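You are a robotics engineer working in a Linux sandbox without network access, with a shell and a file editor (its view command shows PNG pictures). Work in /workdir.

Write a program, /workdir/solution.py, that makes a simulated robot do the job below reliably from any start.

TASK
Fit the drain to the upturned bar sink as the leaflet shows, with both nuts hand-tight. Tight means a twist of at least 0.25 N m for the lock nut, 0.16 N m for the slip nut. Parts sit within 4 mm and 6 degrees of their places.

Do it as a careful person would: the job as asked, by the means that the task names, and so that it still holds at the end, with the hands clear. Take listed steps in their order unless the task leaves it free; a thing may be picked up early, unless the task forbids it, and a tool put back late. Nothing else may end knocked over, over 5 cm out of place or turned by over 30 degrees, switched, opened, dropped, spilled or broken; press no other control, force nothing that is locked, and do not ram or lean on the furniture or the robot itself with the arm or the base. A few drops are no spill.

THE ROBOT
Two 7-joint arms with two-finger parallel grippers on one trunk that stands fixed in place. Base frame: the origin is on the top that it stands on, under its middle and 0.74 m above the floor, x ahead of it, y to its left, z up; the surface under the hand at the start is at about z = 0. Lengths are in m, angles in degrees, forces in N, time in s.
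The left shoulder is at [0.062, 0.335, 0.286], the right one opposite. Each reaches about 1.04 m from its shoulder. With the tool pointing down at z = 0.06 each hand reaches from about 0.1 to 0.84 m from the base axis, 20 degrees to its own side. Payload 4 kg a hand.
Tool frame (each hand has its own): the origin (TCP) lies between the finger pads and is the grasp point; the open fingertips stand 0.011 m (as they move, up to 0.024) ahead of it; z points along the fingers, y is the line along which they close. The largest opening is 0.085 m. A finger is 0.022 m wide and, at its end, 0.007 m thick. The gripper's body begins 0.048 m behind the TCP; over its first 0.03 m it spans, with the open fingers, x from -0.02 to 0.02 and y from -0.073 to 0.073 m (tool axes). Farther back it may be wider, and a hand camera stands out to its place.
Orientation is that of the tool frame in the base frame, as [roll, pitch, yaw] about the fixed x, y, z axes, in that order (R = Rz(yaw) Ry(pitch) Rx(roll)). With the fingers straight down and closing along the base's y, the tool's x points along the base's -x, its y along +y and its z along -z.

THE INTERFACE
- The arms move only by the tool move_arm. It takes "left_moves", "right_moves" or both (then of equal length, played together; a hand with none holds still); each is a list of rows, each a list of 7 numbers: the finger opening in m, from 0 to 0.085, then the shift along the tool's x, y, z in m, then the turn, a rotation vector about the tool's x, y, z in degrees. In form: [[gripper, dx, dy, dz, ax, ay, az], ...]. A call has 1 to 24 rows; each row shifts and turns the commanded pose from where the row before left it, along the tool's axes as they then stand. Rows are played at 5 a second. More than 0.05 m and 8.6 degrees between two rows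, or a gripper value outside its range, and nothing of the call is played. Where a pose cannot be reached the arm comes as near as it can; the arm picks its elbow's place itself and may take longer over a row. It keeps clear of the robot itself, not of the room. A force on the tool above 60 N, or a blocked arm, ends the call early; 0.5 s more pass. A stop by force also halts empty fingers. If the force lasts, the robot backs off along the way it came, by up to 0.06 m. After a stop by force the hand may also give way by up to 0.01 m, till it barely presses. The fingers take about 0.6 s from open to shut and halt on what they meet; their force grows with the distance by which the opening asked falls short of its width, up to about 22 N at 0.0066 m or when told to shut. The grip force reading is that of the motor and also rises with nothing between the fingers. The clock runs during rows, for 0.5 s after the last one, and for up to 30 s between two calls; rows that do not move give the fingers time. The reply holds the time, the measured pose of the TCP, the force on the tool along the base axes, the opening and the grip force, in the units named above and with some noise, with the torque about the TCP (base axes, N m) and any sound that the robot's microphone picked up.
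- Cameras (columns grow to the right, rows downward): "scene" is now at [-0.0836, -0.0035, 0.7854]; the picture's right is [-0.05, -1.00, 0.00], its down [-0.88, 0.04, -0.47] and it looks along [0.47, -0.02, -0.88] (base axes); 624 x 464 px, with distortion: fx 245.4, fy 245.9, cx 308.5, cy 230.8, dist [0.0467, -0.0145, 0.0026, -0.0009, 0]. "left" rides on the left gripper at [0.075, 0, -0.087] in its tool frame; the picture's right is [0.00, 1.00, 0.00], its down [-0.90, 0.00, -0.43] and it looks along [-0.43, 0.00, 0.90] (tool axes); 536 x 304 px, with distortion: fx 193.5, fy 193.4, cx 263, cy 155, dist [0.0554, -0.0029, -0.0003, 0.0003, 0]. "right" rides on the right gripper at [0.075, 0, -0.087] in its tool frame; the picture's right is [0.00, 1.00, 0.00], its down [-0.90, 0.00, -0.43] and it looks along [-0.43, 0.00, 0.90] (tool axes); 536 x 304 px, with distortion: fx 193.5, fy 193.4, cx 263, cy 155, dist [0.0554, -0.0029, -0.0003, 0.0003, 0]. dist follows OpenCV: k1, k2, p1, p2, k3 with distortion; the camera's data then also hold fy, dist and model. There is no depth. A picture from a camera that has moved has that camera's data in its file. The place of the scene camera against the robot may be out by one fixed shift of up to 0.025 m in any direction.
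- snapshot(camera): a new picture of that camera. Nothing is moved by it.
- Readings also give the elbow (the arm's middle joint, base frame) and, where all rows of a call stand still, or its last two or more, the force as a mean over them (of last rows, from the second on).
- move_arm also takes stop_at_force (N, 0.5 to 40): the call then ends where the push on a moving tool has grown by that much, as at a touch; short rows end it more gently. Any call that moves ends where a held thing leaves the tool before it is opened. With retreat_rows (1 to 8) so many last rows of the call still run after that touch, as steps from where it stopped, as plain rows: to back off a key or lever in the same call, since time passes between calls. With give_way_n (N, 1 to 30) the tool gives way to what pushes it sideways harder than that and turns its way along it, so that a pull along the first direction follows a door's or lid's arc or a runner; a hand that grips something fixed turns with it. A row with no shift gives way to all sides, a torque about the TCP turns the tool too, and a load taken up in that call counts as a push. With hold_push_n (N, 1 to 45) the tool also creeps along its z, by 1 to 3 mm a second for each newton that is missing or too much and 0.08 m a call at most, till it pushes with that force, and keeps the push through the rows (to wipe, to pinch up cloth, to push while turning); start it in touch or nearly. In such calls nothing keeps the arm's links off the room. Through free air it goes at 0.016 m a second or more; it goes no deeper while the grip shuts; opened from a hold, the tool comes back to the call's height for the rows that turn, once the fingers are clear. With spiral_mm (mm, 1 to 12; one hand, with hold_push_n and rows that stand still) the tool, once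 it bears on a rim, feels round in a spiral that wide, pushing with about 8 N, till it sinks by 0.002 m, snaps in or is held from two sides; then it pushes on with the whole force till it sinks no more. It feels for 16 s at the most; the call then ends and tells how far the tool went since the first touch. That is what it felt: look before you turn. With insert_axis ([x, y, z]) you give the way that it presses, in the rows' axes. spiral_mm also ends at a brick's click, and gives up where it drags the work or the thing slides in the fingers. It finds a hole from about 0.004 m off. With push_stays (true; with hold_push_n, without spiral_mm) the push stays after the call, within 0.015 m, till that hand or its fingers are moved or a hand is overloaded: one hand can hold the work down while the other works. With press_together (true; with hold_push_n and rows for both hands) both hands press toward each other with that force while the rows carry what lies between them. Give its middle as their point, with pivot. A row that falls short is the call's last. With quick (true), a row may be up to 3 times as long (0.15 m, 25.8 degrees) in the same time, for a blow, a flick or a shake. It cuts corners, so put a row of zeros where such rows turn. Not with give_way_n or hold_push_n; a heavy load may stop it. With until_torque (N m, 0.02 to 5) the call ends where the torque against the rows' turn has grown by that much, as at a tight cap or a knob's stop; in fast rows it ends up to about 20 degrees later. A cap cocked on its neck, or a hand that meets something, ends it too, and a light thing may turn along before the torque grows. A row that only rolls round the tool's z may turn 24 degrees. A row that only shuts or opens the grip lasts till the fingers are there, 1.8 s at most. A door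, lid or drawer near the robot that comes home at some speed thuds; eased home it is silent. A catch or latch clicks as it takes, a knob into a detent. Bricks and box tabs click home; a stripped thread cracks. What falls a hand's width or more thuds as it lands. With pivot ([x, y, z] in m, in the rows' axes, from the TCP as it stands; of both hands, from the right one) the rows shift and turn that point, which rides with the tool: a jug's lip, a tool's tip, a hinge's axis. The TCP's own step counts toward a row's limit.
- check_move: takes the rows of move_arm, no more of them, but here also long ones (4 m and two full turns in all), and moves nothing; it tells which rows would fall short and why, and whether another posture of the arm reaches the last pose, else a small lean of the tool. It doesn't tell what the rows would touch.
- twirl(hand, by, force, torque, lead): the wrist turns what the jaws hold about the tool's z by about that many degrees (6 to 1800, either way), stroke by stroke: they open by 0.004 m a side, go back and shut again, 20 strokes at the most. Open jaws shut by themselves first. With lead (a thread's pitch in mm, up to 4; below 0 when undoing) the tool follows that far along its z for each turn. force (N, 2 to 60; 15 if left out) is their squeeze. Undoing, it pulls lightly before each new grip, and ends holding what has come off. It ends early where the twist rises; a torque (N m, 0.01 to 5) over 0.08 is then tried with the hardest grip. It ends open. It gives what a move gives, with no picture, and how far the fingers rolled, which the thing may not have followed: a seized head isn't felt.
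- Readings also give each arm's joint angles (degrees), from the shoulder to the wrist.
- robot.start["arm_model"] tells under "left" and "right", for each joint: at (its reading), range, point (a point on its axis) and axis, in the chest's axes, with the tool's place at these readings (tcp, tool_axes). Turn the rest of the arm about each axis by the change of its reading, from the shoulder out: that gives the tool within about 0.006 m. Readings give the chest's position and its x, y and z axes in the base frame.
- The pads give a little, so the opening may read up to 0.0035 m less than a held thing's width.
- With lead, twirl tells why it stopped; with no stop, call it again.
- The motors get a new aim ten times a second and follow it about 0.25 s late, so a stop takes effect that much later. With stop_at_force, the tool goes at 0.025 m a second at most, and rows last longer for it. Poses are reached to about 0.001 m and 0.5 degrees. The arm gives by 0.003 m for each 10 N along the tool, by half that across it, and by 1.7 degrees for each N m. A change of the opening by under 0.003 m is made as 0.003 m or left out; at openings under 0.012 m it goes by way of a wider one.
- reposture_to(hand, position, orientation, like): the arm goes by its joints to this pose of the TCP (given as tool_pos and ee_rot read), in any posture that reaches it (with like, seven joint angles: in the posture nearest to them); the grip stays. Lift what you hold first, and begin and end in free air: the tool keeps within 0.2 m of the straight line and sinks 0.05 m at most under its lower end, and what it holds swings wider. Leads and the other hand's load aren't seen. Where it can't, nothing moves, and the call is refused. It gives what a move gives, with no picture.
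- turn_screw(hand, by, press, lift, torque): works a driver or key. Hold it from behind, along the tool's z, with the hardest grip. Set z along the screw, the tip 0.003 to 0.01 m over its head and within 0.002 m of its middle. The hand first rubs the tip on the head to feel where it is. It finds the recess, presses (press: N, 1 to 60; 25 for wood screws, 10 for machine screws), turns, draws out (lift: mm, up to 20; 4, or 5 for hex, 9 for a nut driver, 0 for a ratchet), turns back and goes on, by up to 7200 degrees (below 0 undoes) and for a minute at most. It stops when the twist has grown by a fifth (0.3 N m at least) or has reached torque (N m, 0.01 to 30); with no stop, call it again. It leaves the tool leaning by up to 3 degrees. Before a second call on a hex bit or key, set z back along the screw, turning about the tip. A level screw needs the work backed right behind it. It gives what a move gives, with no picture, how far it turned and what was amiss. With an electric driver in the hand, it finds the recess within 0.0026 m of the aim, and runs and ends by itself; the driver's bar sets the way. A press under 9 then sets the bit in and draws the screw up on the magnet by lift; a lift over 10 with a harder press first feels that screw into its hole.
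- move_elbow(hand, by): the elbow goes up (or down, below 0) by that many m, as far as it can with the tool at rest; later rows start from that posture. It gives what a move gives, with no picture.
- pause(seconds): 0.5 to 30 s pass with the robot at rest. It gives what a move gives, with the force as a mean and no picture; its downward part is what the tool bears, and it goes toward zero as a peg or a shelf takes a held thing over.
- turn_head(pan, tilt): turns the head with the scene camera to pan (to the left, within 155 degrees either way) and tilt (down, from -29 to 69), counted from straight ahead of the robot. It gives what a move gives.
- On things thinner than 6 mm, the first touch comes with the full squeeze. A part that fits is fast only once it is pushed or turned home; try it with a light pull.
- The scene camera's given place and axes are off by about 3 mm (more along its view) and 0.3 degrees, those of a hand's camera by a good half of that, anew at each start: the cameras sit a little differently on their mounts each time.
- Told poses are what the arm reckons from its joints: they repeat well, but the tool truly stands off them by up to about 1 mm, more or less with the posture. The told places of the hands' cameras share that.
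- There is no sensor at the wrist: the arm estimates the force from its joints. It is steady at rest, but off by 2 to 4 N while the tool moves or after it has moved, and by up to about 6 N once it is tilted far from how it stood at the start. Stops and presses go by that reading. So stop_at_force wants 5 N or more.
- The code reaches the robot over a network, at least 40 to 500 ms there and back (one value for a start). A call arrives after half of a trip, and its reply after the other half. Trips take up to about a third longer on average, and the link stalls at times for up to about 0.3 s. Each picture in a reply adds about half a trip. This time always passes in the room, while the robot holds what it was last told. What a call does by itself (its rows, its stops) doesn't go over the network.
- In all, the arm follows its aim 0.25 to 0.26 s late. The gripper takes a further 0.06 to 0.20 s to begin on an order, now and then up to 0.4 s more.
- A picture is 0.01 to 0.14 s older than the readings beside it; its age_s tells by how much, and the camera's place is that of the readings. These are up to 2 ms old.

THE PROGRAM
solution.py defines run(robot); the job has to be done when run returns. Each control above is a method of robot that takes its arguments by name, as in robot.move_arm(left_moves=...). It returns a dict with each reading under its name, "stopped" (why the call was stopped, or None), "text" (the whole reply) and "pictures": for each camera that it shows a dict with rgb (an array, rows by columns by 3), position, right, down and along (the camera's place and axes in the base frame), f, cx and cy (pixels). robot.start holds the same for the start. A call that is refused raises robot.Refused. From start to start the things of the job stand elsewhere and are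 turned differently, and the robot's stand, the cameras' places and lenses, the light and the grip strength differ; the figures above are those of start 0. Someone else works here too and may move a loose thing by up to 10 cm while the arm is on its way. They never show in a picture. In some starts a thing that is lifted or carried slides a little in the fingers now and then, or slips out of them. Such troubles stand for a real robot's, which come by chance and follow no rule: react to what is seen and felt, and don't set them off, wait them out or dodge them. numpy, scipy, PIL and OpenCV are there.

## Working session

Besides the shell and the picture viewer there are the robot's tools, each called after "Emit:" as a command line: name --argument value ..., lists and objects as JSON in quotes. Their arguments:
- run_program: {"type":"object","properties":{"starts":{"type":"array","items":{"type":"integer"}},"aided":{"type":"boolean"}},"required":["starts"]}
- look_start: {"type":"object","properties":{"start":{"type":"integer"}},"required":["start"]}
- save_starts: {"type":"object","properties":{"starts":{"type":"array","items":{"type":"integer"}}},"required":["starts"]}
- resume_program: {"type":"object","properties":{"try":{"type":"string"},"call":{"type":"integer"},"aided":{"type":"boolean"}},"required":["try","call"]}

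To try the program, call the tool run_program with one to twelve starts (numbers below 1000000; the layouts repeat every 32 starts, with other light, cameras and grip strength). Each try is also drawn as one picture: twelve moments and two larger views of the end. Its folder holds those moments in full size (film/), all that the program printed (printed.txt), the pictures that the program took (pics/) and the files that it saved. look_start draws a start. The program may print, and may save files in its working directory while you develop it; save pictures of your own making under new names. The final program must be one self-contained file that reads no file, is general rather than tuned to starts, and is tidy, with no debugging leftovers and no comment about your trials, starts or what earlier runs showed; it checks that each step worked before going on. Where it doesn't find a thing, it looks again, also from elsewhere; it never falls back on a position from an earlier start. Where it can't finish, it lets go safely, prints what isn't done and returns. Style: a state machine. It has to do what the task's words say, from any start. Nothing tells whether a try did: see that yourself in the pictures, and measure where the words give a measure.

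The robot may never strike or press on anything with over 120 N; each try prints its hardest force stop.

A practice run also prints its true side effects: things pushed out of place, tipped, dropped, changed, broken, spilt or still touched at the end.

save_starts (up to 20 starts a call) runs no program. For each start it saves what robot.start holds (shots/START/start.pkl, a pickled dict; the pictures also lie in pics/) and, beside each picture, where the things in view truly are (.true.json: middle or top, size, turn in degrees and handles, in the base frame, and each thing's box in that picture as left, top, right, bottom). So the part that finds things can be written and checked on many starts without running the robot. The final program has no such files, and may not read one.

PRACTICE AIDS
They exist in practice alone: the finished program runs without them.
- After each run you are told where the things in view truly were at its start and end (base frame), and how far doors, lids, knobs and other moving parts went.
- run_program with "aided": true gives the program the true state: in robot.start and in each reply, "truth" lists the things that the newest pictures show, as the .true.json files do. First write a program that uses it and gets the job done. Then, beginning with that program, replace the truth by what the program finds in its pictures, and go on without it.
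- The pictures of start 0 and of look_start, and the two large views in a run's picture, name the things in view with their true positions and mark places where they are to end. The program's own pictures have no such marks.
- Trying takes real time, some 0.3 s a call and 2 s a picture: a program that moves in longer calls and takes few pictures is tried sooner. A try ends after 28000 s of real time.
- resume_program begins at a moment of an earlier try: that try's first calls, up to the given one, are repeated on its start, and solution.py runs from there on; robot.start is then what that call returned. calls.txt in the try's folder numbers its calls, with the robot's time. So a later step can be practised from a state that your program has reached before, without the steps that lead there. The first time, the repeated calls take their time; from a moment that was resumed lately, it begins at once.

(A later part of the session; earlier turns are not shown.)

Emit:
run_program --starts '[10,12,14,16,17,18,19,20]' --aided true

```text
start 10: the program ran to its end; ended at 878 s after 450 calls; force stops 0; side effects: none; picture: runs/035_start10/film.png
truly, at the start (base frame, m): rubber gasket middle [0.283, 0.295, 0.02], turned -95.0 degrees; friction ring middle [0.272, 0.16, 0.019], turned -95.0 degrees; lock shell middle [0.424, -0.545, 0.021], turned 179.0 degrees; tailpiece washer middle [0.313, -0.506, 0.006], turned 45.0 degrees; flanged tailpiece middle [0.368, -0.309, 0.038], turned 82.0 degrees; lock nut middle [0.224, -0.299, 0.005], turned -50.0 degrees; slip nut middle [0.46, -0.38, 0.008], turned -20.0 degrees; bar sink middle [0.31, -0.08, 0.097], turned -90.0 degrees; sink clip carton middle [0.63, -0.56, 0.04], turned -97.0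 degrees
truly, at the end (base frame, m): rubber gasket middle [0.308, -0.079, 0.129], turned -101.0 degrees; friction ring middle [0.307, -0.078, 0.131], turned -109.0 degrees; lock shell middle [0.308, -0.079, 0.153], turned -164.0 degrees; flanged tailpiece middle [0.308, -0.079, 0.233], turned 82.0 degrees; lock nut middle [0.308, -0.079, 0.178], turned -69.0 degrees; slip nut middle [0.308, -0.079, 0.193], turned -21.0 degrees; drain leaflet middle [0.531, 0.306, 0.133], turned -87.0 degrees; seal rest middle [0.277, 0.228, 0.009], turned -95.0 degrees
ut] call 348 t=673
    351 right travel [ 0.413 -0.08   0.311] yaw 0 lean -12 q [37, 25, 10, 76, -10, 91, -27]
    352 locate_sink True [309.9, -79.5] yaw 89.9 err [0.9, 0.5]
    359 right travel [ 0.258 -0.08   0.257] yaw -180 lean -45 q [90, 5, -5, 132, 54, 62, 51]
    361 right feel_toward False left [0.1, -0.1, 0.0] F [-2.8, 2.4, 2.4]
    364 right stroke 90 False opening 0.0580 Mz 0.42 F [-8.3, -3.5, -0.1] q [14, 96, 31]
    370 right stroke 90 False opening 0.0580 Mz 0.22 F [-8.8, -5.5, 1.4] q [14, 96, 30]
    375 right stroke 90 False opening 0.0580 Mz 0.25 F [-9.9, -4.8, 2.8] q [14, 96, 30]
    381 right stroke 90 False opening 0.0575 Mz 0.19 F [-7.2, -3.8, 1.3] q [14, 96, 30]
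     >> 387 move_arm ['stopped in row 12 (right hand): the torque grew by the amount asked; the commanded pose is now the measured on']
    387 right stroke 83 True opening 0.0575 Mz 0.43 F [-4.5, -1.5, 0.9] q [18, 93, 32]
     >> 393 move_arm ['stopped in row 8 (right hand): the torque grew by the amount asked; the commanded pose is now the measured one']
    393 right stroke 55 True opening 0.0573 Mz 0.29 F [-3.4, -1.8, 0.4] q [32, 80, 37]
    398 right stroke 90 False opening 0.0575 Mz 0.33 F [-8.6, -5.1, 1.9] q [14, 96, 29]
    403 right stroke 90 False opening 0.0575 Mz 0.34 F [-9.5, -3.5, -0.1] q [15, 96, 29]
    408 right stroke 90 False opening 0.0575 Mz 0.26 F [-9.3, -5.5, 3.0] q [15, 96, 29]
    413 right stroke 90 False opening 0.0575 Mz 0.23 F [-8.4, -3.6, 1.3] q [15, 95, 29]
    419 right stroke 90 False opening 0.0575 Mz 0.3 F [-9.0, -2.8, 2.7] q [15, 96, 29]
    424 right stroke 90 False opening 0.0573 Mz 0.24 F [-7.3, -6.5, 0.3] q [14, 96, 29]
     >> 429 move_arm ['stopped in row 8 (right hand): the torque grew by the amount asked; the commanded pose is now the measured one']
    429 right stroke 54 True opening 0.0568 Mz 0.03 F [-2.8, -0.9, 1.3] q [32, 79, 38]
     >> 434 move_arm ['stopped in row 3 (right hand): the torque grew by the amount asked; the commanded pose is now the measured one']
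    434 right stroke 13 True opening 0.0573 Mz -0.22 F [-0.5, 2.4, 2.2] q [56, 58, 41]
     >> 439 move_arm ['stopped in row 3 (right hand): the torque grew by the amount asked; the commanded pose is now the measured one']
    439 right stroke 12 True opening 0.0573 Mz -0.08 F [-0.6, 0.7, 1.6] q [56, 58, 42]
== finish [] call 441 t=858
    450 right travel [ 0.265 -0.685  0.38 ] yaw -60 lean 0 q [-46, 13, 19, 78, -4, 89, 4]
The drain is fitted and both nuts are tight.

start 12: the program ran to its end; ended at 842 s after 428 calls; force stops 0; side effects: none; picture: runs/035_start12/film.png
truly, at the start (base frame, m): rubber gasket middle [0.197, 0.367, 0.02], turned -71.0 degrees; friction ring middle [0.242, 0.239, 0.019], turned -71.0 degrees; lock shell middle [0.321, -0.311, 0.021], turned 180.0 degrees; tailpiece washer middle [0.277, -0.428, 0.006], turned -65.0 degrees; flanged tailpiece middle [0.409, -0.435, 0.038], turned -175.0 degrees; lock nut middle [0.195, -0.313, 0.005], turned -111.0 degrees; slip nut middle [0.267, -0.544, 0.008], turned 149.0 degrees; bar sink middle [0.36, -0.03, 0.097], turned -90.0 degrees; sink clip carton middle [0.68, -0.51, 0.04], turned -97.0 degrees
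truly, at the end (base frame, m): rubber gasket middle [0.361, -0.028, 0.129], turned -86.0 degrees; friction ring middle [0.362, -0.028, 0.131], turned -86.0 degrees; lock shell middle [0.362, -0.029, 0.153], turned 165.0 degrees; tailpiece washer middle [0.361, -0.029, 0.196], turned -78.0 degrees; flanged tailpiece middle [0.361, -0.029, 0.233], turned 175.0 degrees; lock nut middle [0.362, -0.029, 0.178], turned -137.0 degrees; slip nut middle [0.362, -0.029, 0.193], turned 145.0 degrees; seal rest middle [0.22, 0.303, 0.009], turned -71.0 degrees; drain leaflet middle [0.606, 0.364, 0.133], turned -74.0 degrees
oot 0.2070
== check [slip nut] call 328 t=645
    331 right travel [ 0.401 -0.04   0.297] yaw -15 lean -12 q [32, 25, -3, 77, -8, 85, -49]
    332 locate_sink True [360.1, -29.7] yaw 90.1 err [0.1, 0.3]
    332 fit_seated slip nut [0.0, 0.0, 0.0] tilt 0 true [0.36, -0.03, 0.199] [0.192, 0.207] tilt 0 yaw 149.0
== tighten_slip_nut [slip nut] call 332 t=648
    335 right travel [ 0.46  -0.057  0.311] yaw -15 lean -12 q [28, 31, -1, 66, -8, 92, -44]
    336 locate_sink True [360.2, -29.7] yaw 90.0 err [0.2, 0.3]
    342 right travel [ 0.309 -0.03   0.257] yaw -180 lean -45 q [73, 12, -12, 124, 59, 59, 56]
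    344 right feel_toward False left [-0.5, 0.4, 0.3] F [0.6, 0.0, 1.1]
    347 right stroke 90 False opening 0.0573 Mz -0.24 F [-4.0, -2.1, 1.0] q [19, 105, 31]
    353 right stroke 90 False opening 0.0573 Mz -0.23 F [-2.8, -2.3, 0.4] q [19, 105, 30]
    359 right stroke 90 False opening 0.0573 Mz -0.16 F [-2.4, -3.1, 1.1] q [19, 105, 30]
    364 right stroke 90 False opening 0.0573 Mz -0.3 F [-3.3, -4.2, 1.7] q [19, 106, 30]
    370 right stroke 90 False opening 0.0573 Mz -0.41 F [-4.1, -1.5, 1.1] q [20, 105, 30]
    375 right stroke 90 False opening 0.0573 Mz -0.18 F [-3.2, -3.2, 2.0] q [20, 105, 29]
    381 right stroke 90 False opening 0.0567 Mz -0.34 F [-5.5, -1.9, 0.8] q [20, 105, 29]
    386 right stroke 90 False opening 0.0567 Mz -0.19 F [-4.4, -3.3, 1.2] q [20, 105, 29]
    392 right stroke 90 False opening 0.0567 Mz -0.27 F [-2.8, 0.1, -0.1] q [20, 105, 29]
    398 right stroke 90 False opening 0.0567 Mz -0.33 F [-4.6, -0.4, 1.0] q [20, 105, 28]
    404 right stroke 90 False opening 0.0567 Mz -0.26 F [-5.4, 0.8, 0.4] q [21, 105, 28]
     >> 409 move_arm ['stopped in row 12 (right hand): the torque grew by the amount asked; the commanded pose is now the measured on']
    409 right stroke 88 True opening 0.0567 Mz -0.17 F [2.5, -0.5, 0.7] q [21, 105, 29]
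     >> 414 move_arm ['stopped in row 2 (right hand): the torque grew by the amount asked; the commanded pose is now the measured one']
    414 right stroke 0 True opening 0.0573 Mz -0.04 F [1.2, -4.6, 1.2] q [70, 52, 47]
     >> 419 move_arm ['stopped in row 3 (right hand): the torque grew by the amount asked; the commanded pose is now the measured one']
    419 right stroke 7 True opening 0.0576 Mz 0.04 F [-0.2, -0.4, 1.2] q [66, 57, 46]
== finish [] call 421 t=826
    428 right travel [ 0.277 -0.455  0.38 ] yaw -30 lean 0 q [-26, -9, 4, 101, 0, 88, 0]
The drain is fitted and both nuts are tight.

start 14: the program ran to its end; ended at 941 s after 426 calls; force stops 0; side effects: none; picture: runs/035_start14/film.png
truly, at the start (base frame, m): rubber gasket middle [0.225, 0.339, 0.02], turned -67.0 degrees; friction ring middle [0.277, 0.214, 0.019], turned -67.0 degrees; lock shell middle [0.213, -0.272, 0.021], turned -112.0 degrees; tailpiece washer middle [0.276, -0.463, 0.006], turned -122.0 degrees; flanged tailpiece middle [0.484, -0.246, 0.038], turned 12.0 degrees; lock nut middle [0.626, -0.195, 0.005], turned -141.0 degrees; slip nut middle [0.446, -0.446, 0.008], turned 72.0 degrees; bar sink middle [0.36, -0.03, 0.097], turned -90.0 degrees; drain leaflet middle [0.646, 0.269, 0.133], turned -95.0 degrees
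truly, at the end (base frame, m): rubber gasket middle [0.363, -0.028, 0.129], turned -79.0 degrees; friction ring middle [0.363, -0.028, 0.131], turned -81.0 degrees; lock shell middle [0.362, -0.028, 0.153], turned -118.0 degrees; tailpiece washer middle [0.362, -0.028, 0.196], turned -124.0 degrees; flanged tailpiece middle [0.362, -0.028, 0.233], turned 12.0 degrees; lock nut middle [0.362, -0.028, 0.178], turned -164.0 degrees; slip nut middle [0.362, -0.028, 0.193], turned 69.0 degrees; drain leaflet middle [0.646, 0.269, 0.133], turned -95.0 degrees
se left [-0.1, -0.4, 0.6] F [1.0, -1.1, -0.8] foot 0.2071
== check [slip nut] call 320 t=714
    323 right travel [ 0.403 -0.029  0.297] yaw 0 lean -12 q [26, 29, -17, 72, 0, 88, -42]
    324 locate_sink True [360.8, -28.5] yaw 90.0 err [0.8, 1.5]
    324 fit_seated slip nut [0.0, 0.0, 0.0] tilt 0 true [0.36, -0.03, 0.199] [0.192, 0.207] tilt 0 yaw 73.0
== tighten_slip_nut [slip nut] call 324 t=717
    327 left travel [0.456 0.436 0.38 ] yaw 15 lean 0 q [-16, 13, -1, 78, 0, 89, 0]
    330 right travel [ 0.464 -0.029  0.311] yaw 0 lean -12 q [25, 36, -16, 57, 2, 97, -39]
    331 locate_sink True [361.4, -28.3] yaw 90.2 err [1.4, 1.7]
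    338 right travel [ 0.31  -0.029  0.257] yaw -180 lean -45 q [82, 11, -2, 124, 58, 57, 57]
    340 right feel_toward False left [-0.1, 0.1, 0.6] F [-1.3, -2.0, 0.4]
    343 right stroke 90 False opening 0.0572 Mz -0.18 F [-3.7, -6.4, 0.4] q [15, 104, 34]
    349 right stroke 90 False opening 0.0568 Mz -0.29 F [-4.6, -6.5, -0.3] q [15, 104, 34]
    355 right stroke 90 False opening 0.0568 Mz -0.16 F [-4.0, -3.3, -0.3] q [15, 104, 34]
    361 right stroke 90 False opening 0.0572 Mz -0.12 F [-3.7, -4.6, -0.5] q [15, 104, 34]
    367 right stroke 90 False opening 0.0568 Mz -0.17 F [-4.0, -6.4, 1.5] q [15, 104, 34]
    372 right stroke 90 False opening 0.0568 Mz -0.06 F [-5.2, -5.6, -0.5] q [15, 104, 34]
    378 right stroke 90 False opening 0.0568 Mz -0.24 F [-2.8, 1.3, -0.5] q [15, 104, 34]
    383 right stroke 90 False opening 0.0568 Mz -0.03 F [-5.6, -3.1, 0.5] q [15, 104, 34]
    388 right stroke 90 False opening 0.0568 Mz -0.07 F [-4.2, -3.4, 0.9] q [15, 104, 34]
    394 right stroke 90 False opening 0.0568 Mz -0.27 F [-4.3, -1.9, 1.1] q [15, 104, 34]
    400 right stroke 90 False opening 0.0572 Mz -0.13 F [-5.3, -2.7, 0.1] q [15, 104, 34]
    406 right stroke 90 False opening 0.0568 Mz 0.1 F [-3.6, -4.2, -0.4] q [16, 104, 34]
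     >> 411 move_arm ['stopped in row 3 (right hand): the torque grew by the amount asked; the commanded pose is now the measured one']
    411 right stroke 9 True opening 0.0572 Mz 0.09 F [-0.7, -1.4, 0.0] q [60, 54, 50]
     >> 416 move_arm ['stopped in row 4 (right hand): the torque grew by the amount asked; the commanded pose is now the measured one']
    416 right stroke 12 True opening 0.0572 Mz 0.31 F [-1.5, -1.7, 0.2] q [59, 56, 48]
== finish [] call 418 t=922
    426 right travel [ 0.18 -0.45  0.38] yaw -45 lean 0 q [-22, -21, 13, 109, 5, 92, -11]
The drain is fitted and both nuts are tight.

start 16: the program ran to its end; ended at 933 s after 472 calls; force stops 0; side effects: none; picture: runs/035_start16/film.png
truly, at the start (base frame, m): rubber gasket middle [0.278, 0.322, 0.02], turned -90.0 degrees; friction ring middle [0.278, 0.186, 0.019], turned -90.0 degrees; lock shell middle [0.204, -0.317, 0.021], turned -82.0 degrees; tailpiece washer middle [0.199, -0.519, 0.006], turned -34.0 degrees; flanged tailpiece middle [0.555, -0.271, 0.038], turned -147.0 degrees; lock nut middle [0.467, -0.498, 0.005], turned 167.0 degrees; slip nut middle [0.351, -0.365, 0.008], turned 126.0 degrees; bar sink middle [0.31, -0.08, 0.097], turned -90.0 degrees
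truly, at the end (base frame, m): rubber gasket middle [0.309, -0.077, 0.129], turned -96.0 degrees; friction ring middle [0.309, -0.077, 0.131], turned -103.0 degrees; lock shell middle [0.31, -0.077, 0.153], turned -94.0 degrees; flanged tailpiece middle [0.309, -0.078, 0.233], turned -85.0 degrees; lock nut middle [0.31, -0.077, 0.178], turned 162.0 degrees; slip nut middle [0.31, -0.077, 0.193], turned 98.0 degrees; seal rest middle [0.278, 0.254, 0.009], turned -90.0 degrees
 0.8, 1.0] foot 0.2099
== check [slip nut] call 367 t=730
    370 right travel [ 0.341 -0.108  0.297] yaw -45 lean -12 q [21, 10, -8, 98, -10, 75, -72]
    371 locate_sink True [311.3, -78.3] yaw 90.1 err [1.3, 0.7]
    371 fit_seated slip nut [0.0, 0.0, 0.0] tilt 0 true [0.31, -0.079, 0.199] [0.192, 0.207] tilt 0 yaw 104.0
== tighten_slip_nut [slip nut] call 371 t=732
    374 right travel [ 0.384 -0.152  0.311] yaw -45 lean -12 q [15, 12, -5, 93, -10, 80, -64]
    375 locate_sink True [311.5, -78.5] yaw 90.1 err [1.5, 0.5]
    382 right travel [ 0.261 -0.078  0.257] yaw -180 lean -45 q [74, 6, -21, 131, 55, 64, 49]
    384 right feel_toward False left [-0.1, 0.7, 0.9] F [-1.5, -0.9, 1.4]
    387 right stroke 90 False opening 0.0571 Mz -0.12 F [-4.2, -1.3, -1.5] q [18, 98, 25]
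    393 right stroke 90 False opening 0.0571 Mz 0.02 F [-7.4, 0.0, 1.2] q [19, 98, 24]
    399 right stroke 90 False opening 0.0571 Mz 0.0 F [-4.7, -0.8, 0.1] q [19, 98, 24]
    405 right stroke 90 False opening 0.0571 Mz -0.04 F [-6.8, -2.0, 1.7] q [19, 97, 24]
    411 right stroke 90 False opening 0.0571 Mz 0.15 F [-7.1, -4.0, 0.5] q [19, 98, 23]
    417 right stroke 90 False opening 0.0568 Mz -0.04 F [-9.2, -0.3, 0.2] q [19, 98, 23]
    422 right stroke 90 False opening 0.0568 Mz 0.06 F [-7.2, -3.8, -0.4] q [20, 98, 23]
    428 right stroke 90 False opening 0.0568 Mz 0.28 F [-6.3, -0.4, -0.4] q [20, 98, 22]
    434 right stroke 90 False opening 0.0568 Mz -0.09 F [-6.4, -1.8, -0.1] q [20, 97, 22]
    439 right stroke 90 False opening 0.0571 Mz -0.1 F [-6.6, 1.3, 1.3] q [20, 98, 22]
    444 right stroke 90 False opening 0.0571 Mz 0.04 F [-6.7, -1.2, 0.9] q [20, 98, 22]
     >> 450 move_arm ['stopped in row 12 (right hand): the torque grew by the amount asked; the commanded pose is now the measured on']
    450 right stroke 88 True opening 0.0568 Mz -0.18 F [-1.3, 2.0, -0.5] q [21, 98, 23]
     >> 455 move_arm ['stopped in row 2 (right hand): the torque grew by the amount asked; the commanded pose is now the measured one']
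    455 right stroke 0 True opening 0.0571 Mz 0.02 F [-2.7, -2.6, -1.0] q [68, 55, 39]
     >> 461 move_arm ['stopped in row 3 (right hand): the torque grew by the amount asked; the commanded pose is now the measured one']
    461 right stroke 7 True opening 0.0571 Mz 0.01 F [0.0, 1.7, 0.8] q [63, 60, 39]
== finish [] call 463 t=914
    472 right travel [ 0.265 -0.685  0.38 ] yaw -60 lean 0 q [-55, 13, 7, 78, -2, 89, 2]
The drain is fitted and both nuts are tight.

start 17: the program ran to its end; ended at 1008 s after 482 calls; force stops 0; side effects: none; picture: runs/035_start17/film.png
truly, at the start (base frame, m): rubber gasket middle [0.22, 0.308, 0.02], turned -70.0 degrees; friction ring middle [0.266, 0.18, 0.019], turned -70.0 degrees; lock shell middle [0.544, -0.295, 0.021], turned -88.0 degrees; tailpiece washer middle [0.406, -0.362, 0.006], turned -159.0 degrees; flanged tailpiece middle [0.442, -0.467, 0.038], turned 36.0 degrees; lock nut middle [0.214, -0.315, 0.005], turned -43.0 degrees; bar sink middle [0.31, -0.08, 0.097], turned -90.0 degrees; drain leaflet middle [0.54, 0.328, 0.133], turned -82.0 degrees; sink clip carton middle [0.63, -0.56, 0.04], turned -97.0 degrees
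truly, at the end (base frame, m): rubber gasket middle [0.305, -0.081, 0.129], turned -80.0 degrees; friction ring middle [0.306, -0.08, 0.131], turned -82.0 degrees; lock shell middle [0.306, -0.08, 0.153], turned -92.0 degrees; tailpiece washer middle [0.305, -0.081, 0.196], turned -159.0 degrees; flanged tailpiece middle [0.305, -0.081, 0.233], turned 35.0 degrees; lock nut middle [0.306, -0.08, 0.178], turned -120.0 degrees; slip nut middle [0.306, -0.08, 0.193], turned -44.0 degrees; drain leaflet middle [0.54, 0.328, 0.133], turned -82.0 degrees; seal rest middle [0.243, 0.244, 0.009], turned -70.0 degrees
7.9, -82.1] yaw 89.9 err [-1.1, -1.1]
    370 fit_seated slip nut [0.0, 0.0, 0.0] tilt 0 true [0.309, -0.081, 0.199] [0.192, 0.207] tilt 0 yaw -48.0
== tighten_slip_nut [slip nut] call 370 t=777
    373 right travel [ 0.375 -0.198  0.29 ] yaw -60 lean -22 q [8, 12, 3, 101, -21, 78, -58]
    374 locate_sink True [308.2, -81.8] yaw 89.9 err [-0.8, -0.8]
    381 right travel [ 0.257 -0.082  0.257] yaw -180 lean -45 q [91, 5, -4, 132, 54, 62, 50]
    383 right feel_toward False left [0.1, 0.5, 0.2] F [1.0, 0.3, 1.5]
    386 right stroke 90 False opening 0.0580 Mz -0.14 F [1.2, 4.2, 0.6] q [14, 96, 31]
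    392 right stroke 90 False opening 0.0576 Mz -0.14 F [-1.3, 0.5, -0.6] q [13, 96, 31]
    398 right stroke 90 False opening 0.0576 Mz 0.05 F [-5.0, -4.1, -2.4] q [13, 95, 31]
    404 right stroke 90 False opening 0.0576 Mz -0.06 F [-3.2, -3.6, -2.0] q [13, 95, 31]
    410 right stroke 90 False opening 0.0576 Mz 0.11 F [-5.3, -2.0, -1.2] q [13, 95, 31]
    416 right stroke 90 False opening 0.0576 Mz -0.12 F [-2.0, -4.2, 0.8] q [13, 95, 31]
    421 right stroke 90 False opening 0.0572 Mz -0.12 F [-4.8, -0.5, -0.9] q [13, 95, 31]
    427 right stroke 90 False opening 0.0572 Mz -0.17 F [-2.7, -2.0, -0.3] q [13, 95, 32]
    433 right stroke 90 False opening 0.0572 Mz -0.07 F [-3.1, -4.0, 0.8] q [12, 95, 32]
    439 right stroke 90 False opening 0.0568 Mz -0.22 F [-2.9, -2.4, 0.9] q [12, 95, 32]
    445 right stroke 90 False opening 0.0568 Mz -0.31 F [-3.7, -1.5, 0.4] q [12, 95, 32]
    450 right stroke 89 False opening 0.0576 Mz 0.45 F [-4.7, -0.5, 1.9] q [12, 95, 33]
     >> 455 move_arm ['stopped in row 3 (right hand): the torque grew by the amount asked; the commanded pose is now the measured one']
    455 right stroke 17 True opening 0.0572 Mz 0.11 F [3.6, 0.7, 0.0] q [51, 58, 43]
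    460 right stroke 89 False opening 0.0576 Mz 0.15 F [-3.8, 1.2, 0.3] q [12, 94, 33]
     >> 465 move_arm ['stopped in row 3 (right hand): the torque grew by the amount asked; the commanded pose is now the measured one']
    465 right stroke 17 True opening 0.0572 Mz -0.19 F [3.5, 2.5, -0.2] q [51, 58, 43]
     >> 470 move_arm ['stopped in row 2 (right hand): the torque grew by the amount asked; the commanded pose is now the measured one']
    470 right stroke 1 True opening 0.0580 Mz 0.15 F [3.5, 0.9, -1.0] q [65, 50, 42]
== finish [] call 472 t=985
    482 right travel [ 0.265 -0.685  0.38 ] yaw -60 lean 0 q [-57, 13, 4, 78, -1, 89, 1]
The drain is fitted and both nuts are tight.

start 18: the program ran to its end; ended at 994 s after 449 calls; force stops 0; side effects: none; picture: runs/035_start18/film.png
truly, at the start (base frame, m): rubber gasket middle [0.284, 0.325, 0.02], turned -87.0 degrees; friction ring middle [0.292, 0.19, 0.019], turned -87.0 degrees; lock shell middle [0.414, -0.328, 0.021], turned -82.0 degrees; tailpiece washer middle [0.288, -0.332, 0.006], turned -10.0 degrees; flanged tailpiece middle [0.303, -0.531, 0.038], turned 90.0 degrees; lock nut middle [0.449, -0.473, 0.005], turned -36.0 degrees; slip nut middle [0.085, -0.194, 0.008], turned -93.0 degrees; bar sink middle [0.31, -0.08, 0.097], turned -90.0 degrees
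truly, at the end (base frame, m): rubber gasket middle [0.308, -0.08, 0.129], turned -85.0 degrees; friction ring middle [0.307, -0.08, 0.131], turned -83.0 degrees; lock shell middle [0.307, -0.08, 0.153], turned -85.0 degrees; flanged tailpiece middle [0.307, -0.08, 0.233], turned 118.0 degrees; lock nut middle [0.307, -0.08, 0.178], turned -55.0 degrees; slip nut middle [0.307, -0.08, 0.193], turned -84.0 degrees; drain leaflet middle [0.543, 0.304, 0.133], turned -94.0 degrees; seal rest middle [0.288, 0.258, 0.009], turned -87.0 degrees
 tilt 0 yaw -90.0
== tighten_slip_nut [slip nut] call 339 t=754
    343 left travel [0.31 0.33 0.38] yaw 0 lean 0 q [7, -9, 6, 101, 1, 88, -1]
    348 right travel [ 0.362 -0.169  0.311] yaw -60 lean -12 q [6, 7, -14, 100, -10, 76, -76]
    349 locate_sink True [309.1, -80.4] yaw 90.0 err [-0.9, -0.4]
    352 left travel [0.456 0.436 0.38 ] yaw 15 lean 0 q [-3, 13, 16, 78, -4, 89, 4]
    359 right travel [ 0.261 -0.067  0.257] yaw 165 lean -45 q [87, 13, -5, 121, 47, 70, 46]
    361 right feel_toward False left [0.7, 0.2, -0.4] F [-1.1, 2.7, -3.5]
    365 right stroke 90 False opening 0.0573 Mz -0.26 F [-1.4, 2.4, -3.7] q [7, 102, 24]
    371 right stroke 90 False opening 0.0573 Mz -0.16 F [1.0, 5.6, -4.4] q [7, 102, 25]
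    376 right stroke 90 False opening 0.0573 Mz -0.36 F [-0.7, 3.2, -4.1] q [7, 102, 25]
    382 right stroke 90 False opening 0.0573 Mz -0.22 F [-2.6, 2.4, -1.6] q [6, 101, 25]
    387 right stroke 90 False opening 0.0573 Mz -0.37 F [-0.9, 0.9, -1.9] q [7, 102, 24]
    392 right stroke 90 False opening 0.0573 Mz -0.35 F [-1.6, 3.1, -3.2] q [6, 101, 24]
    397 right stroke 90 False opening 0.0573 Mz -0.17 F [-3.1, -1.1, -2.6] q [6, 101, 25]
    402 right stroke 90 False opening 0.0573 Mz -0.14 F [-4.3, 0.1, -3.1] q [6, 101, 25]
    408 right stroke 90 False opening 0.0573 Mz -0.27 F [-1.6, -0.9, -3.5] q [6, 101, 25]
    414 right stroke 90 False opening 0.0573 Mz -0.3 F [-3.0, -0.3, -3.0] q [7, 101, 24]
     >> 420 move_arm ['stopped in row 12 (right hand): the torque grew by the amount asked; the commanded pose is now the measured on']
    420 right stroke 90 True opening 0.0573 Mz 0.04 F [0.7, 1.2, -2.6] q [7, 101, 24]
     >> 426 move_arm ['stopped in row 12 (right hand): the torque grew by the amount asked; the commanded pose is now the measured on']
    426 right stroke 89 True opening 0.0573 Mz -0.17 F [0.8, 2.8, -2.5] q [7, 101, 24]
     >> 432 move_arm ['stopped in row 2 (right hand): the torque grew by the amount asked; the commanded pose is now the measured one']
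    432 right stroke 0 True opening 0.0579 Mz -0.53 F [-1.7, 1.1, -3.0] q [55, 60, 41]
     >> 438 move_arm ['stopped in row 3 (right hand): the torque grew by the amount asked; the commanded pose is now the measured one']
    438 right stroke 10 True opening 0.0573 Mz -0.84 F [-0.5, 4.1, -3.7] q [48, 65, 40]
== finish [] call 440 t=972
    449 right travel [ 0.265 -0.685  0.38 ] yaw -60 lean 0 q [-47, 13, 17, 79, -4, 89, 4]
The drain is fitted and both nuts are tight.

start 19: the program ran to its end; ended at 1518 s after 730 calls; force stops 0; side effects: none; picture: runs/035_start19/film.png
truly, at the start (base frame, m): rubber gasket middle [0.295, 0.375, 0.02], turned -121.0 degrees; friction ring middle [0.224, 0.259, 0.019], turned -121.0 degrees; lock shell middle [0.369, -0.324, 0.021], turned -126.0 degrees; tailpiece washer middle [0.197, -0.455, 0.006], turned -95.0 degrees; flanged tailpiece middle [0.556, -0.377, 0.038], turned 98.0 degrees; lock nut middle [0.127, -0.188, 0.005], turned -142.0 degrees; slip nut middle [0.24, -0.34, 0.008], turned -74.0 degrees; bar sink middle [0.36, -0.03, 0.097], turned -90.0 degrees; sink clip carton middle [0.68, -0.51, 0.04], turned -97.0 degrees
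truly, at the end (base frame, m): rubber gasket middle [0.357, -0.033, 0.129], turned -130.0 degrees; friction ring middle [0.357, -0.033, 0.131], turned -123.0 degrees; lock shell middle [0.357, -0.033, 0.153], turned -127.0 degrees; flanged tailpiece middle [0.357, -0.033, 0.233], turned 143.0 degrees; lock nut middle [0.357, -0.033, 0.178], turned -160.0 degrees; slip nut middle [0.357, -0.033, 0.193], turned -72.0 degrees; drain leaflet middle [0.6, 0.376, 0.133], turned -102.0 degrees; seal rest middle [0.26, 0.317, 0.009], turned -121.0 degrees
 [2.1, 0.5, -1.7]
    630 right stroke 90 False opening 0.0575 Mz -0.03 F [-1.3, 2.6, -1.0] q [20, 105, 30]
    636 right stroke 90 False opening 0.0573 Mz 0.23 F [-3.6, -1.0, -1.5] q [20, 105, 30]
    642 right stroke 90 False opening 0.0573 Mz 0.14 F [-3.6, 0.5, 0.0] q [20, 105, 30]
    648 right stroke 90 False opening 0.0573 Mz 0.0 F [-1.9, -4.2, -1.1] q [20, 105, 30]
    654 right stroke 90 False opening 0.0568 Mz 0.28 F [-5.1, -5.0, -1.4] q [19, 105, 30]
    660 right stroke 90 False opening 0.0573 Mz 0.3 F [-3.9, 0.2, 1.1] q [19, 105, 30]
    666 right stroke 90 False opening 0.0573 Mz 0.28 F [-7.1, -3.6, -0.4] q [19, 104, 30]
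    672 right stroke 90 False opening 0.0573 Mz 0.3 F [-7.3, -1.6, -1.4] q [19, 104, 30]
    677 right stroke 90 False opening 0.0573 Mz 0.26 F [-4.1, -3.1, -1.9] q [19, 105, 30]
     >> 683 move_arm ['stopped in row 8 (right hand): the torque grew by the amount asked; the commanded pose is now the measured one']
    683 right stroke 51 True opening 0.0568 Mz 0.33 F [-0.1, -1.1, -0.7] q [38, 83, 41]
    689 right stroke 90 False opening 0.0573 Mz 0.12 F [-4.9, -1.7, -0.7] q [19, 105, 30]
    695 right stroke 90 False opening 0.0573 Mz 0.13 F [-5.6, -5.0, 0.7] q [19, 104, 29]
     >> 701 move_arm ['stopped in row 8 (right hand): the torque grew by the amount asked; the commanded pose is now the measured one']
    701 right stroke 43 True opening 0.0575 Mz 0.28 F [2.9, -1.2, -1.2] q [43, 79, 42]
     >> 707 move_arm ['stopped in row 2 (right hand): the torque grew by the amount asked; the commanded pose is now the measured one']
    707 right stroke 2 True opening 0.0580 Mz -0.09 F [2.3, 2.6, -2.1] q [70, 52, 47]
     >> 712 move_arm ['stopped in row 11 (right hand): the torque grew by the amount asked; the commanded pose is now the measured on']
    712 right stroke 64 True opening 0.0573 Mz 0.19 F [2.0, -2.2, 0.2] q [33, 92, 37]
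     >> 717 move_arm ['stopped in row 3 (right hand): the torque grew by the amount asked; the commanded pose is now the measured one']
    717 right stroke 17 True opening 0.0568 Mz 0.24 F [-0.3, 1.3, -1.9] q [58, 64, 45]
     >> 722 move_arm ['stopped in row 3 (right hand): the torque grew by the amount asked; the commanded pose is now the measured one']
    722 right stroke 17 True opening 0.0568 Mz -0.07 F [0.7, 2.3, -2.5] q [58, 63, 45]
== finish [] call 724 t=1508
    730 right travel [-0.06 -0.21  0.38] yaw 135 lean 0 q [119, -20, -8, 108, -3, 92, 8]
The drain is fitted and both nuts are tight.

start 20: the program ran to its end; ended at 767 s after 425 calls; force stops 0; side effects: none; picture: runs/035_start20/film.png
truly, at the start (base frame, m): rubber gasket middle [0.617, 0.423, 0.02], turned -136.0 degrees; friction ring middle [0.52, 0.328, 0.019], turned -136.0 degrees; lock shell middle [0.002, 0.19, 0.021], turned -30.0 degrees; tailpiece washer middle [0.018, -0.124, 0.006], turned -67.0 degrees; flanged tailpiece middle [0.099, -0.165, 0.038], turned -41.0 degrees; lock nut middle [0.126, 0.031, 0.005], turned 127.0 degrees; slip nut middle [0.244, -0.104, 0.008], turned -48.0 degrees; bar sink middle [0.304, 0.149, 0.097], turned -135.0 degrees
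truly, at the end (base frame, m): rubber gasket middle [0.307, 0.151, 0.129], turned -138.0 degrees; friction ring middle [0.307, 0.151, 0.131], turned -134.0 degrees; lock shell middle [0.306, 0.152, 0.153], turned -33.0 degrees; flanged tailpiece middle [0.306, 0.152, 0.233], turned -45.0 degrees; lock nut middle [0.306, 0.152, 0.178], turned 108.0 degrees; slip nut middle [0.306, 0.152, 0.193], turned -46.0 degrees
rr [-0.9, 0.4, -2.3] (true tilt 4)
    312 locate_sink True [303.8, 151.1] yaw 45.1 err [-0.2, 1.1]
    316 left feel_toward False left [0.0, -0.3, 0.6] F [-1.6, -0.4, -1.2] foot 0.2044
== check [slip nut] call 318 t=579
    321 left travel [0.341 0.13  0.297] yaw -30 lean -12 q [46, 15, 15, 93, -4, 85, 0]
    322 locate_sink True [303.9, 150.8] yaw 44.9 err [-0.1, 0.8]
    322 fit_seated slip nut [0.0, 0.0, 0.0] tilt 0 true [0.304, 0.15, 0.199] [0.192, 0.207] tilt 0 yaw -46.0
== tighten_slip_nut [slip nut] call 322 t=582
    325 left travel [0.394 0.099 0.311] yaw -30 lean -12 q [44, 23, 15, 79, -6, 91, 2]
    326 locate_sink True [304.4, 150.6] yaw 45.0 err [0.4, 0.6]
    332 left travel [0.304 0.202 0.257] yaw 90 lean -45 q [-15, 6, 6, 131, -45, 70, -43]
    334 left feel_toward False left [0.1, -0.5, -0.4] F [-2.4, 1.7, 2.9]
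    337 left stroke 90 False opening 0.0580 Mz 0.08 F [1.0, 2.4, 2.5] q [-10, 94, -23]
    343 left stroke 90 False opening 0.0580 Mz 0.35 F [-4.5, 7.5, 2.7] q [-10, 94, -23]
    349 left stroke 90 False opening 0.0580 Mz 0.31 F [-7.3, 8.0, 2.0] q [-10, 94, -23]
    355 left stroke 90 False opening 0.0580 Mz 0.26 F [-5.3, 6.8, 2.5] q [-10, 94, -23]
    361 left stroke 90 False opening 0.0580 Mz 0.17 F [-3.9, 4.9, 3.0] q [-10, 94, -23]
    366 left stroke 90 False opening 0.0580 Mz 0.16 F [-8.7, 8.0, 2.1] q [-10, 94, -23]
    372 left stroke 90 False opening 0.0580 Mz 0.18 F [-5.0, 6.8, 2.9] q [-10, 94, -23]
    377 left stroke 90 False opening 0.0580 Mz 0.28 F [-4.9, 7.1, 0.2] q [-10, 94, -23]
    383 left stroke 90 False opening 0.0580 Mz 0.28 F [-8.1, 6.8, 0.2] q [-10, 94, -23]
    389 left stroke 90 False opening 0.0580 Mz 0.35 F [-6.3, 10.2, 1.0] q [-10, 94, -23]
    395 left stroke 90 False opening 0.0580 Mz 0.2 F [-5.5, 7.9, 1.8] q [-10, 94, -23]
    400 left stroke 90 False opening 0.0580 Mz 0.25 F [-4.3, 7.1, 1.2] q [-10, 94, -23]
     >> 406 move_arm ['stopped in row 3 (left hand): the torque grew by the amount asked; the commanded pose is now the measured one']
    406 left stroke 4 True opening 0.0576 Mz 0.24 F [-3.5, 4.2, 0.9] q [-52, 61, -36]
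     >> 412 move_arm ['stopped in row 3 (left hand): the torque grew by the amount asked; the commanded pose is now the measured one']
    412 left stroke 14 True opening 0.0572 Mz 0.11 F [-3.3, 1.5, 2.6] q [-46, 65, -36]
== finish [] call 414 t=743
    425 left travel [-0.23  0.04  0.38] yaw -135 lean 0 q [123, 14, -16, 78, 4, 89, -4]
The drain is fitted and both nuts are tight.
```

```bash
cd /workdir; cat > dev/ev.sh <<'E'
#!/bin/bash
# ev.sh run : the notable events of a run
for d in /workdir/runs/$1*; do echo "--- $(basename $d)"; f=$d/dev.txt; [ -f $f ] || f=$d/printed.txt
sed -e "s/'stops so far[^']*', //" $f | grep -E "Setback|SLIDE|not in its|nowhere|does not|DROP|Traceback|Error|limit|blocked|heard|fell short|feel_toward True left \[[^]]*, -?[0-9]{2,}\.[0-9]\]|Not done|== (set_aside|press_ring)" | grep -v "heard: thud', 'stopped" | cut -c1-${W:-140} | head -${N:-30}; done
E
chmod +x dev/ev.sh; dev/ev.sh 035
```

```text
--- 035_start10
    121 fit_held SLIDE [-8.0, -0.9, 2.9] 0.5  at [306.7, -87.3, 216.9] tilt 1 err [-0.3, -1.3, -1.1] (true tilt 1)
--- 035_start12
    75 fit_held SLIDE [5.5, 1.9, 2.0] 1.9  at [360.7, -23.5, 217.3] tilt 2 err [0.7, 0.5, -1.2] (true tilt 2)
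    147 fit_held SLIDE [-1.6, -0.3, 5.1] 0.9  at [360.9, -28.8, 213.1] tilt 1 err [0.1, -1.0, 0.1] (true tilt 1)
Setback: the slip nut slipped out of the jaws.
--- 035_start14
    78 fit_held SLIDE [2.7, 1.8, 1.1] 0.7  at [361.4, -25.8, 217.6] tilt 1 err [1.4, -0.8, -0.9] (true tilt 0)
--- 035_start16
    72 fit_held SLIDE [4.5, 0.7, 0.6] 0.3  at [311.2, -74.7, 218.1] tilt 0 err [1.2, 0.3, -0.4] (true tilt 0)
    193 fit_held SLIDE [0.4, -0.7, 3.2] 2.1  at [310.2, -78.4, 214.7] tilt 2 err [0.1, 0.7, 0.2] (true tilt 3)
    303 right feel_toward True left [0.3, -0.2, -10.5] F [-2.2, 0.3, -0.7] foot 0.2015
    307 right feel_toward True left [0.3, 0.5, -11.3] F [-0.9, 0.7, 0.1] foot 0.2023
    312 right feel_toward True left [0.5, 0.6, -10.3] F [-1.0, -0.9, 1.7] foot 0.2013
Setback: the slip nut slipped out of the jaws.
--- 035_start17
    70 fit_held SLIDE [3.3, -0.2, 0.6] 0.5  at [307.7, -76.9, 218.4] tilt 1 err [-0.2, -1.9, -0.1] (true tilt 0)
    108 fit_held SLIDE [4.5, -0.6, 2.1] 0.7  at [307.0, -76.5, 217.6] tilt 1 err [-1.0, -1.5, -1.4] (true tilt 1)
--- 035_start18
    66 fit_held SLIDE [2.4, -0.6, 1.6] 1.5  at [307.9, -77.0, 217.3] tilt 2 err [-0.1, -1.0, -1.2] (true tilt 0)
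    112 fit_held SLIDE [3.6, -1.8, 0.6] 0.3  at [307.3, -76.1, 219.1] tilt 0 err [-0.7, -1.1, 0.1] (true tilt 0)
--- 035_start19
    51 fit_held SLIDE [-6.9, 1.6, 1.9] 0.2  at [356.4, -37.4, 217.5] tilt 0 err [-0.6, -1.4, 0.0] (true tilt 0)
Setback: the lock shell slipped out of the jaws.
Setback: the jaws did not close on the lock nut.
Setback: neither hand can get to where it is needed.
The tailpiece is not in its place.
Setback: neither hand can get to where it is needed.
The tailpiece is not in its place.
Setback: neither hand can get to where it is needed.
The tailpiece is not in its place.
Setback: the left hand has no way to where it is needed.
--- 035_start20
    54 fit_held SLIDE [-6.2, -0.9, 1.6] 0.3  at [298.1, 145.9, 217.9] tilt 0 err [0.1, -0.1, -0.6] (true tilt 0)
    309 fit_held SLIDE [-0.9, -0.3, 1.8] 3.7  at [303.1, 152.4, 293.8] tilt 4 err [-1.5, 1.1, -1.7] (true tilt 0)
```

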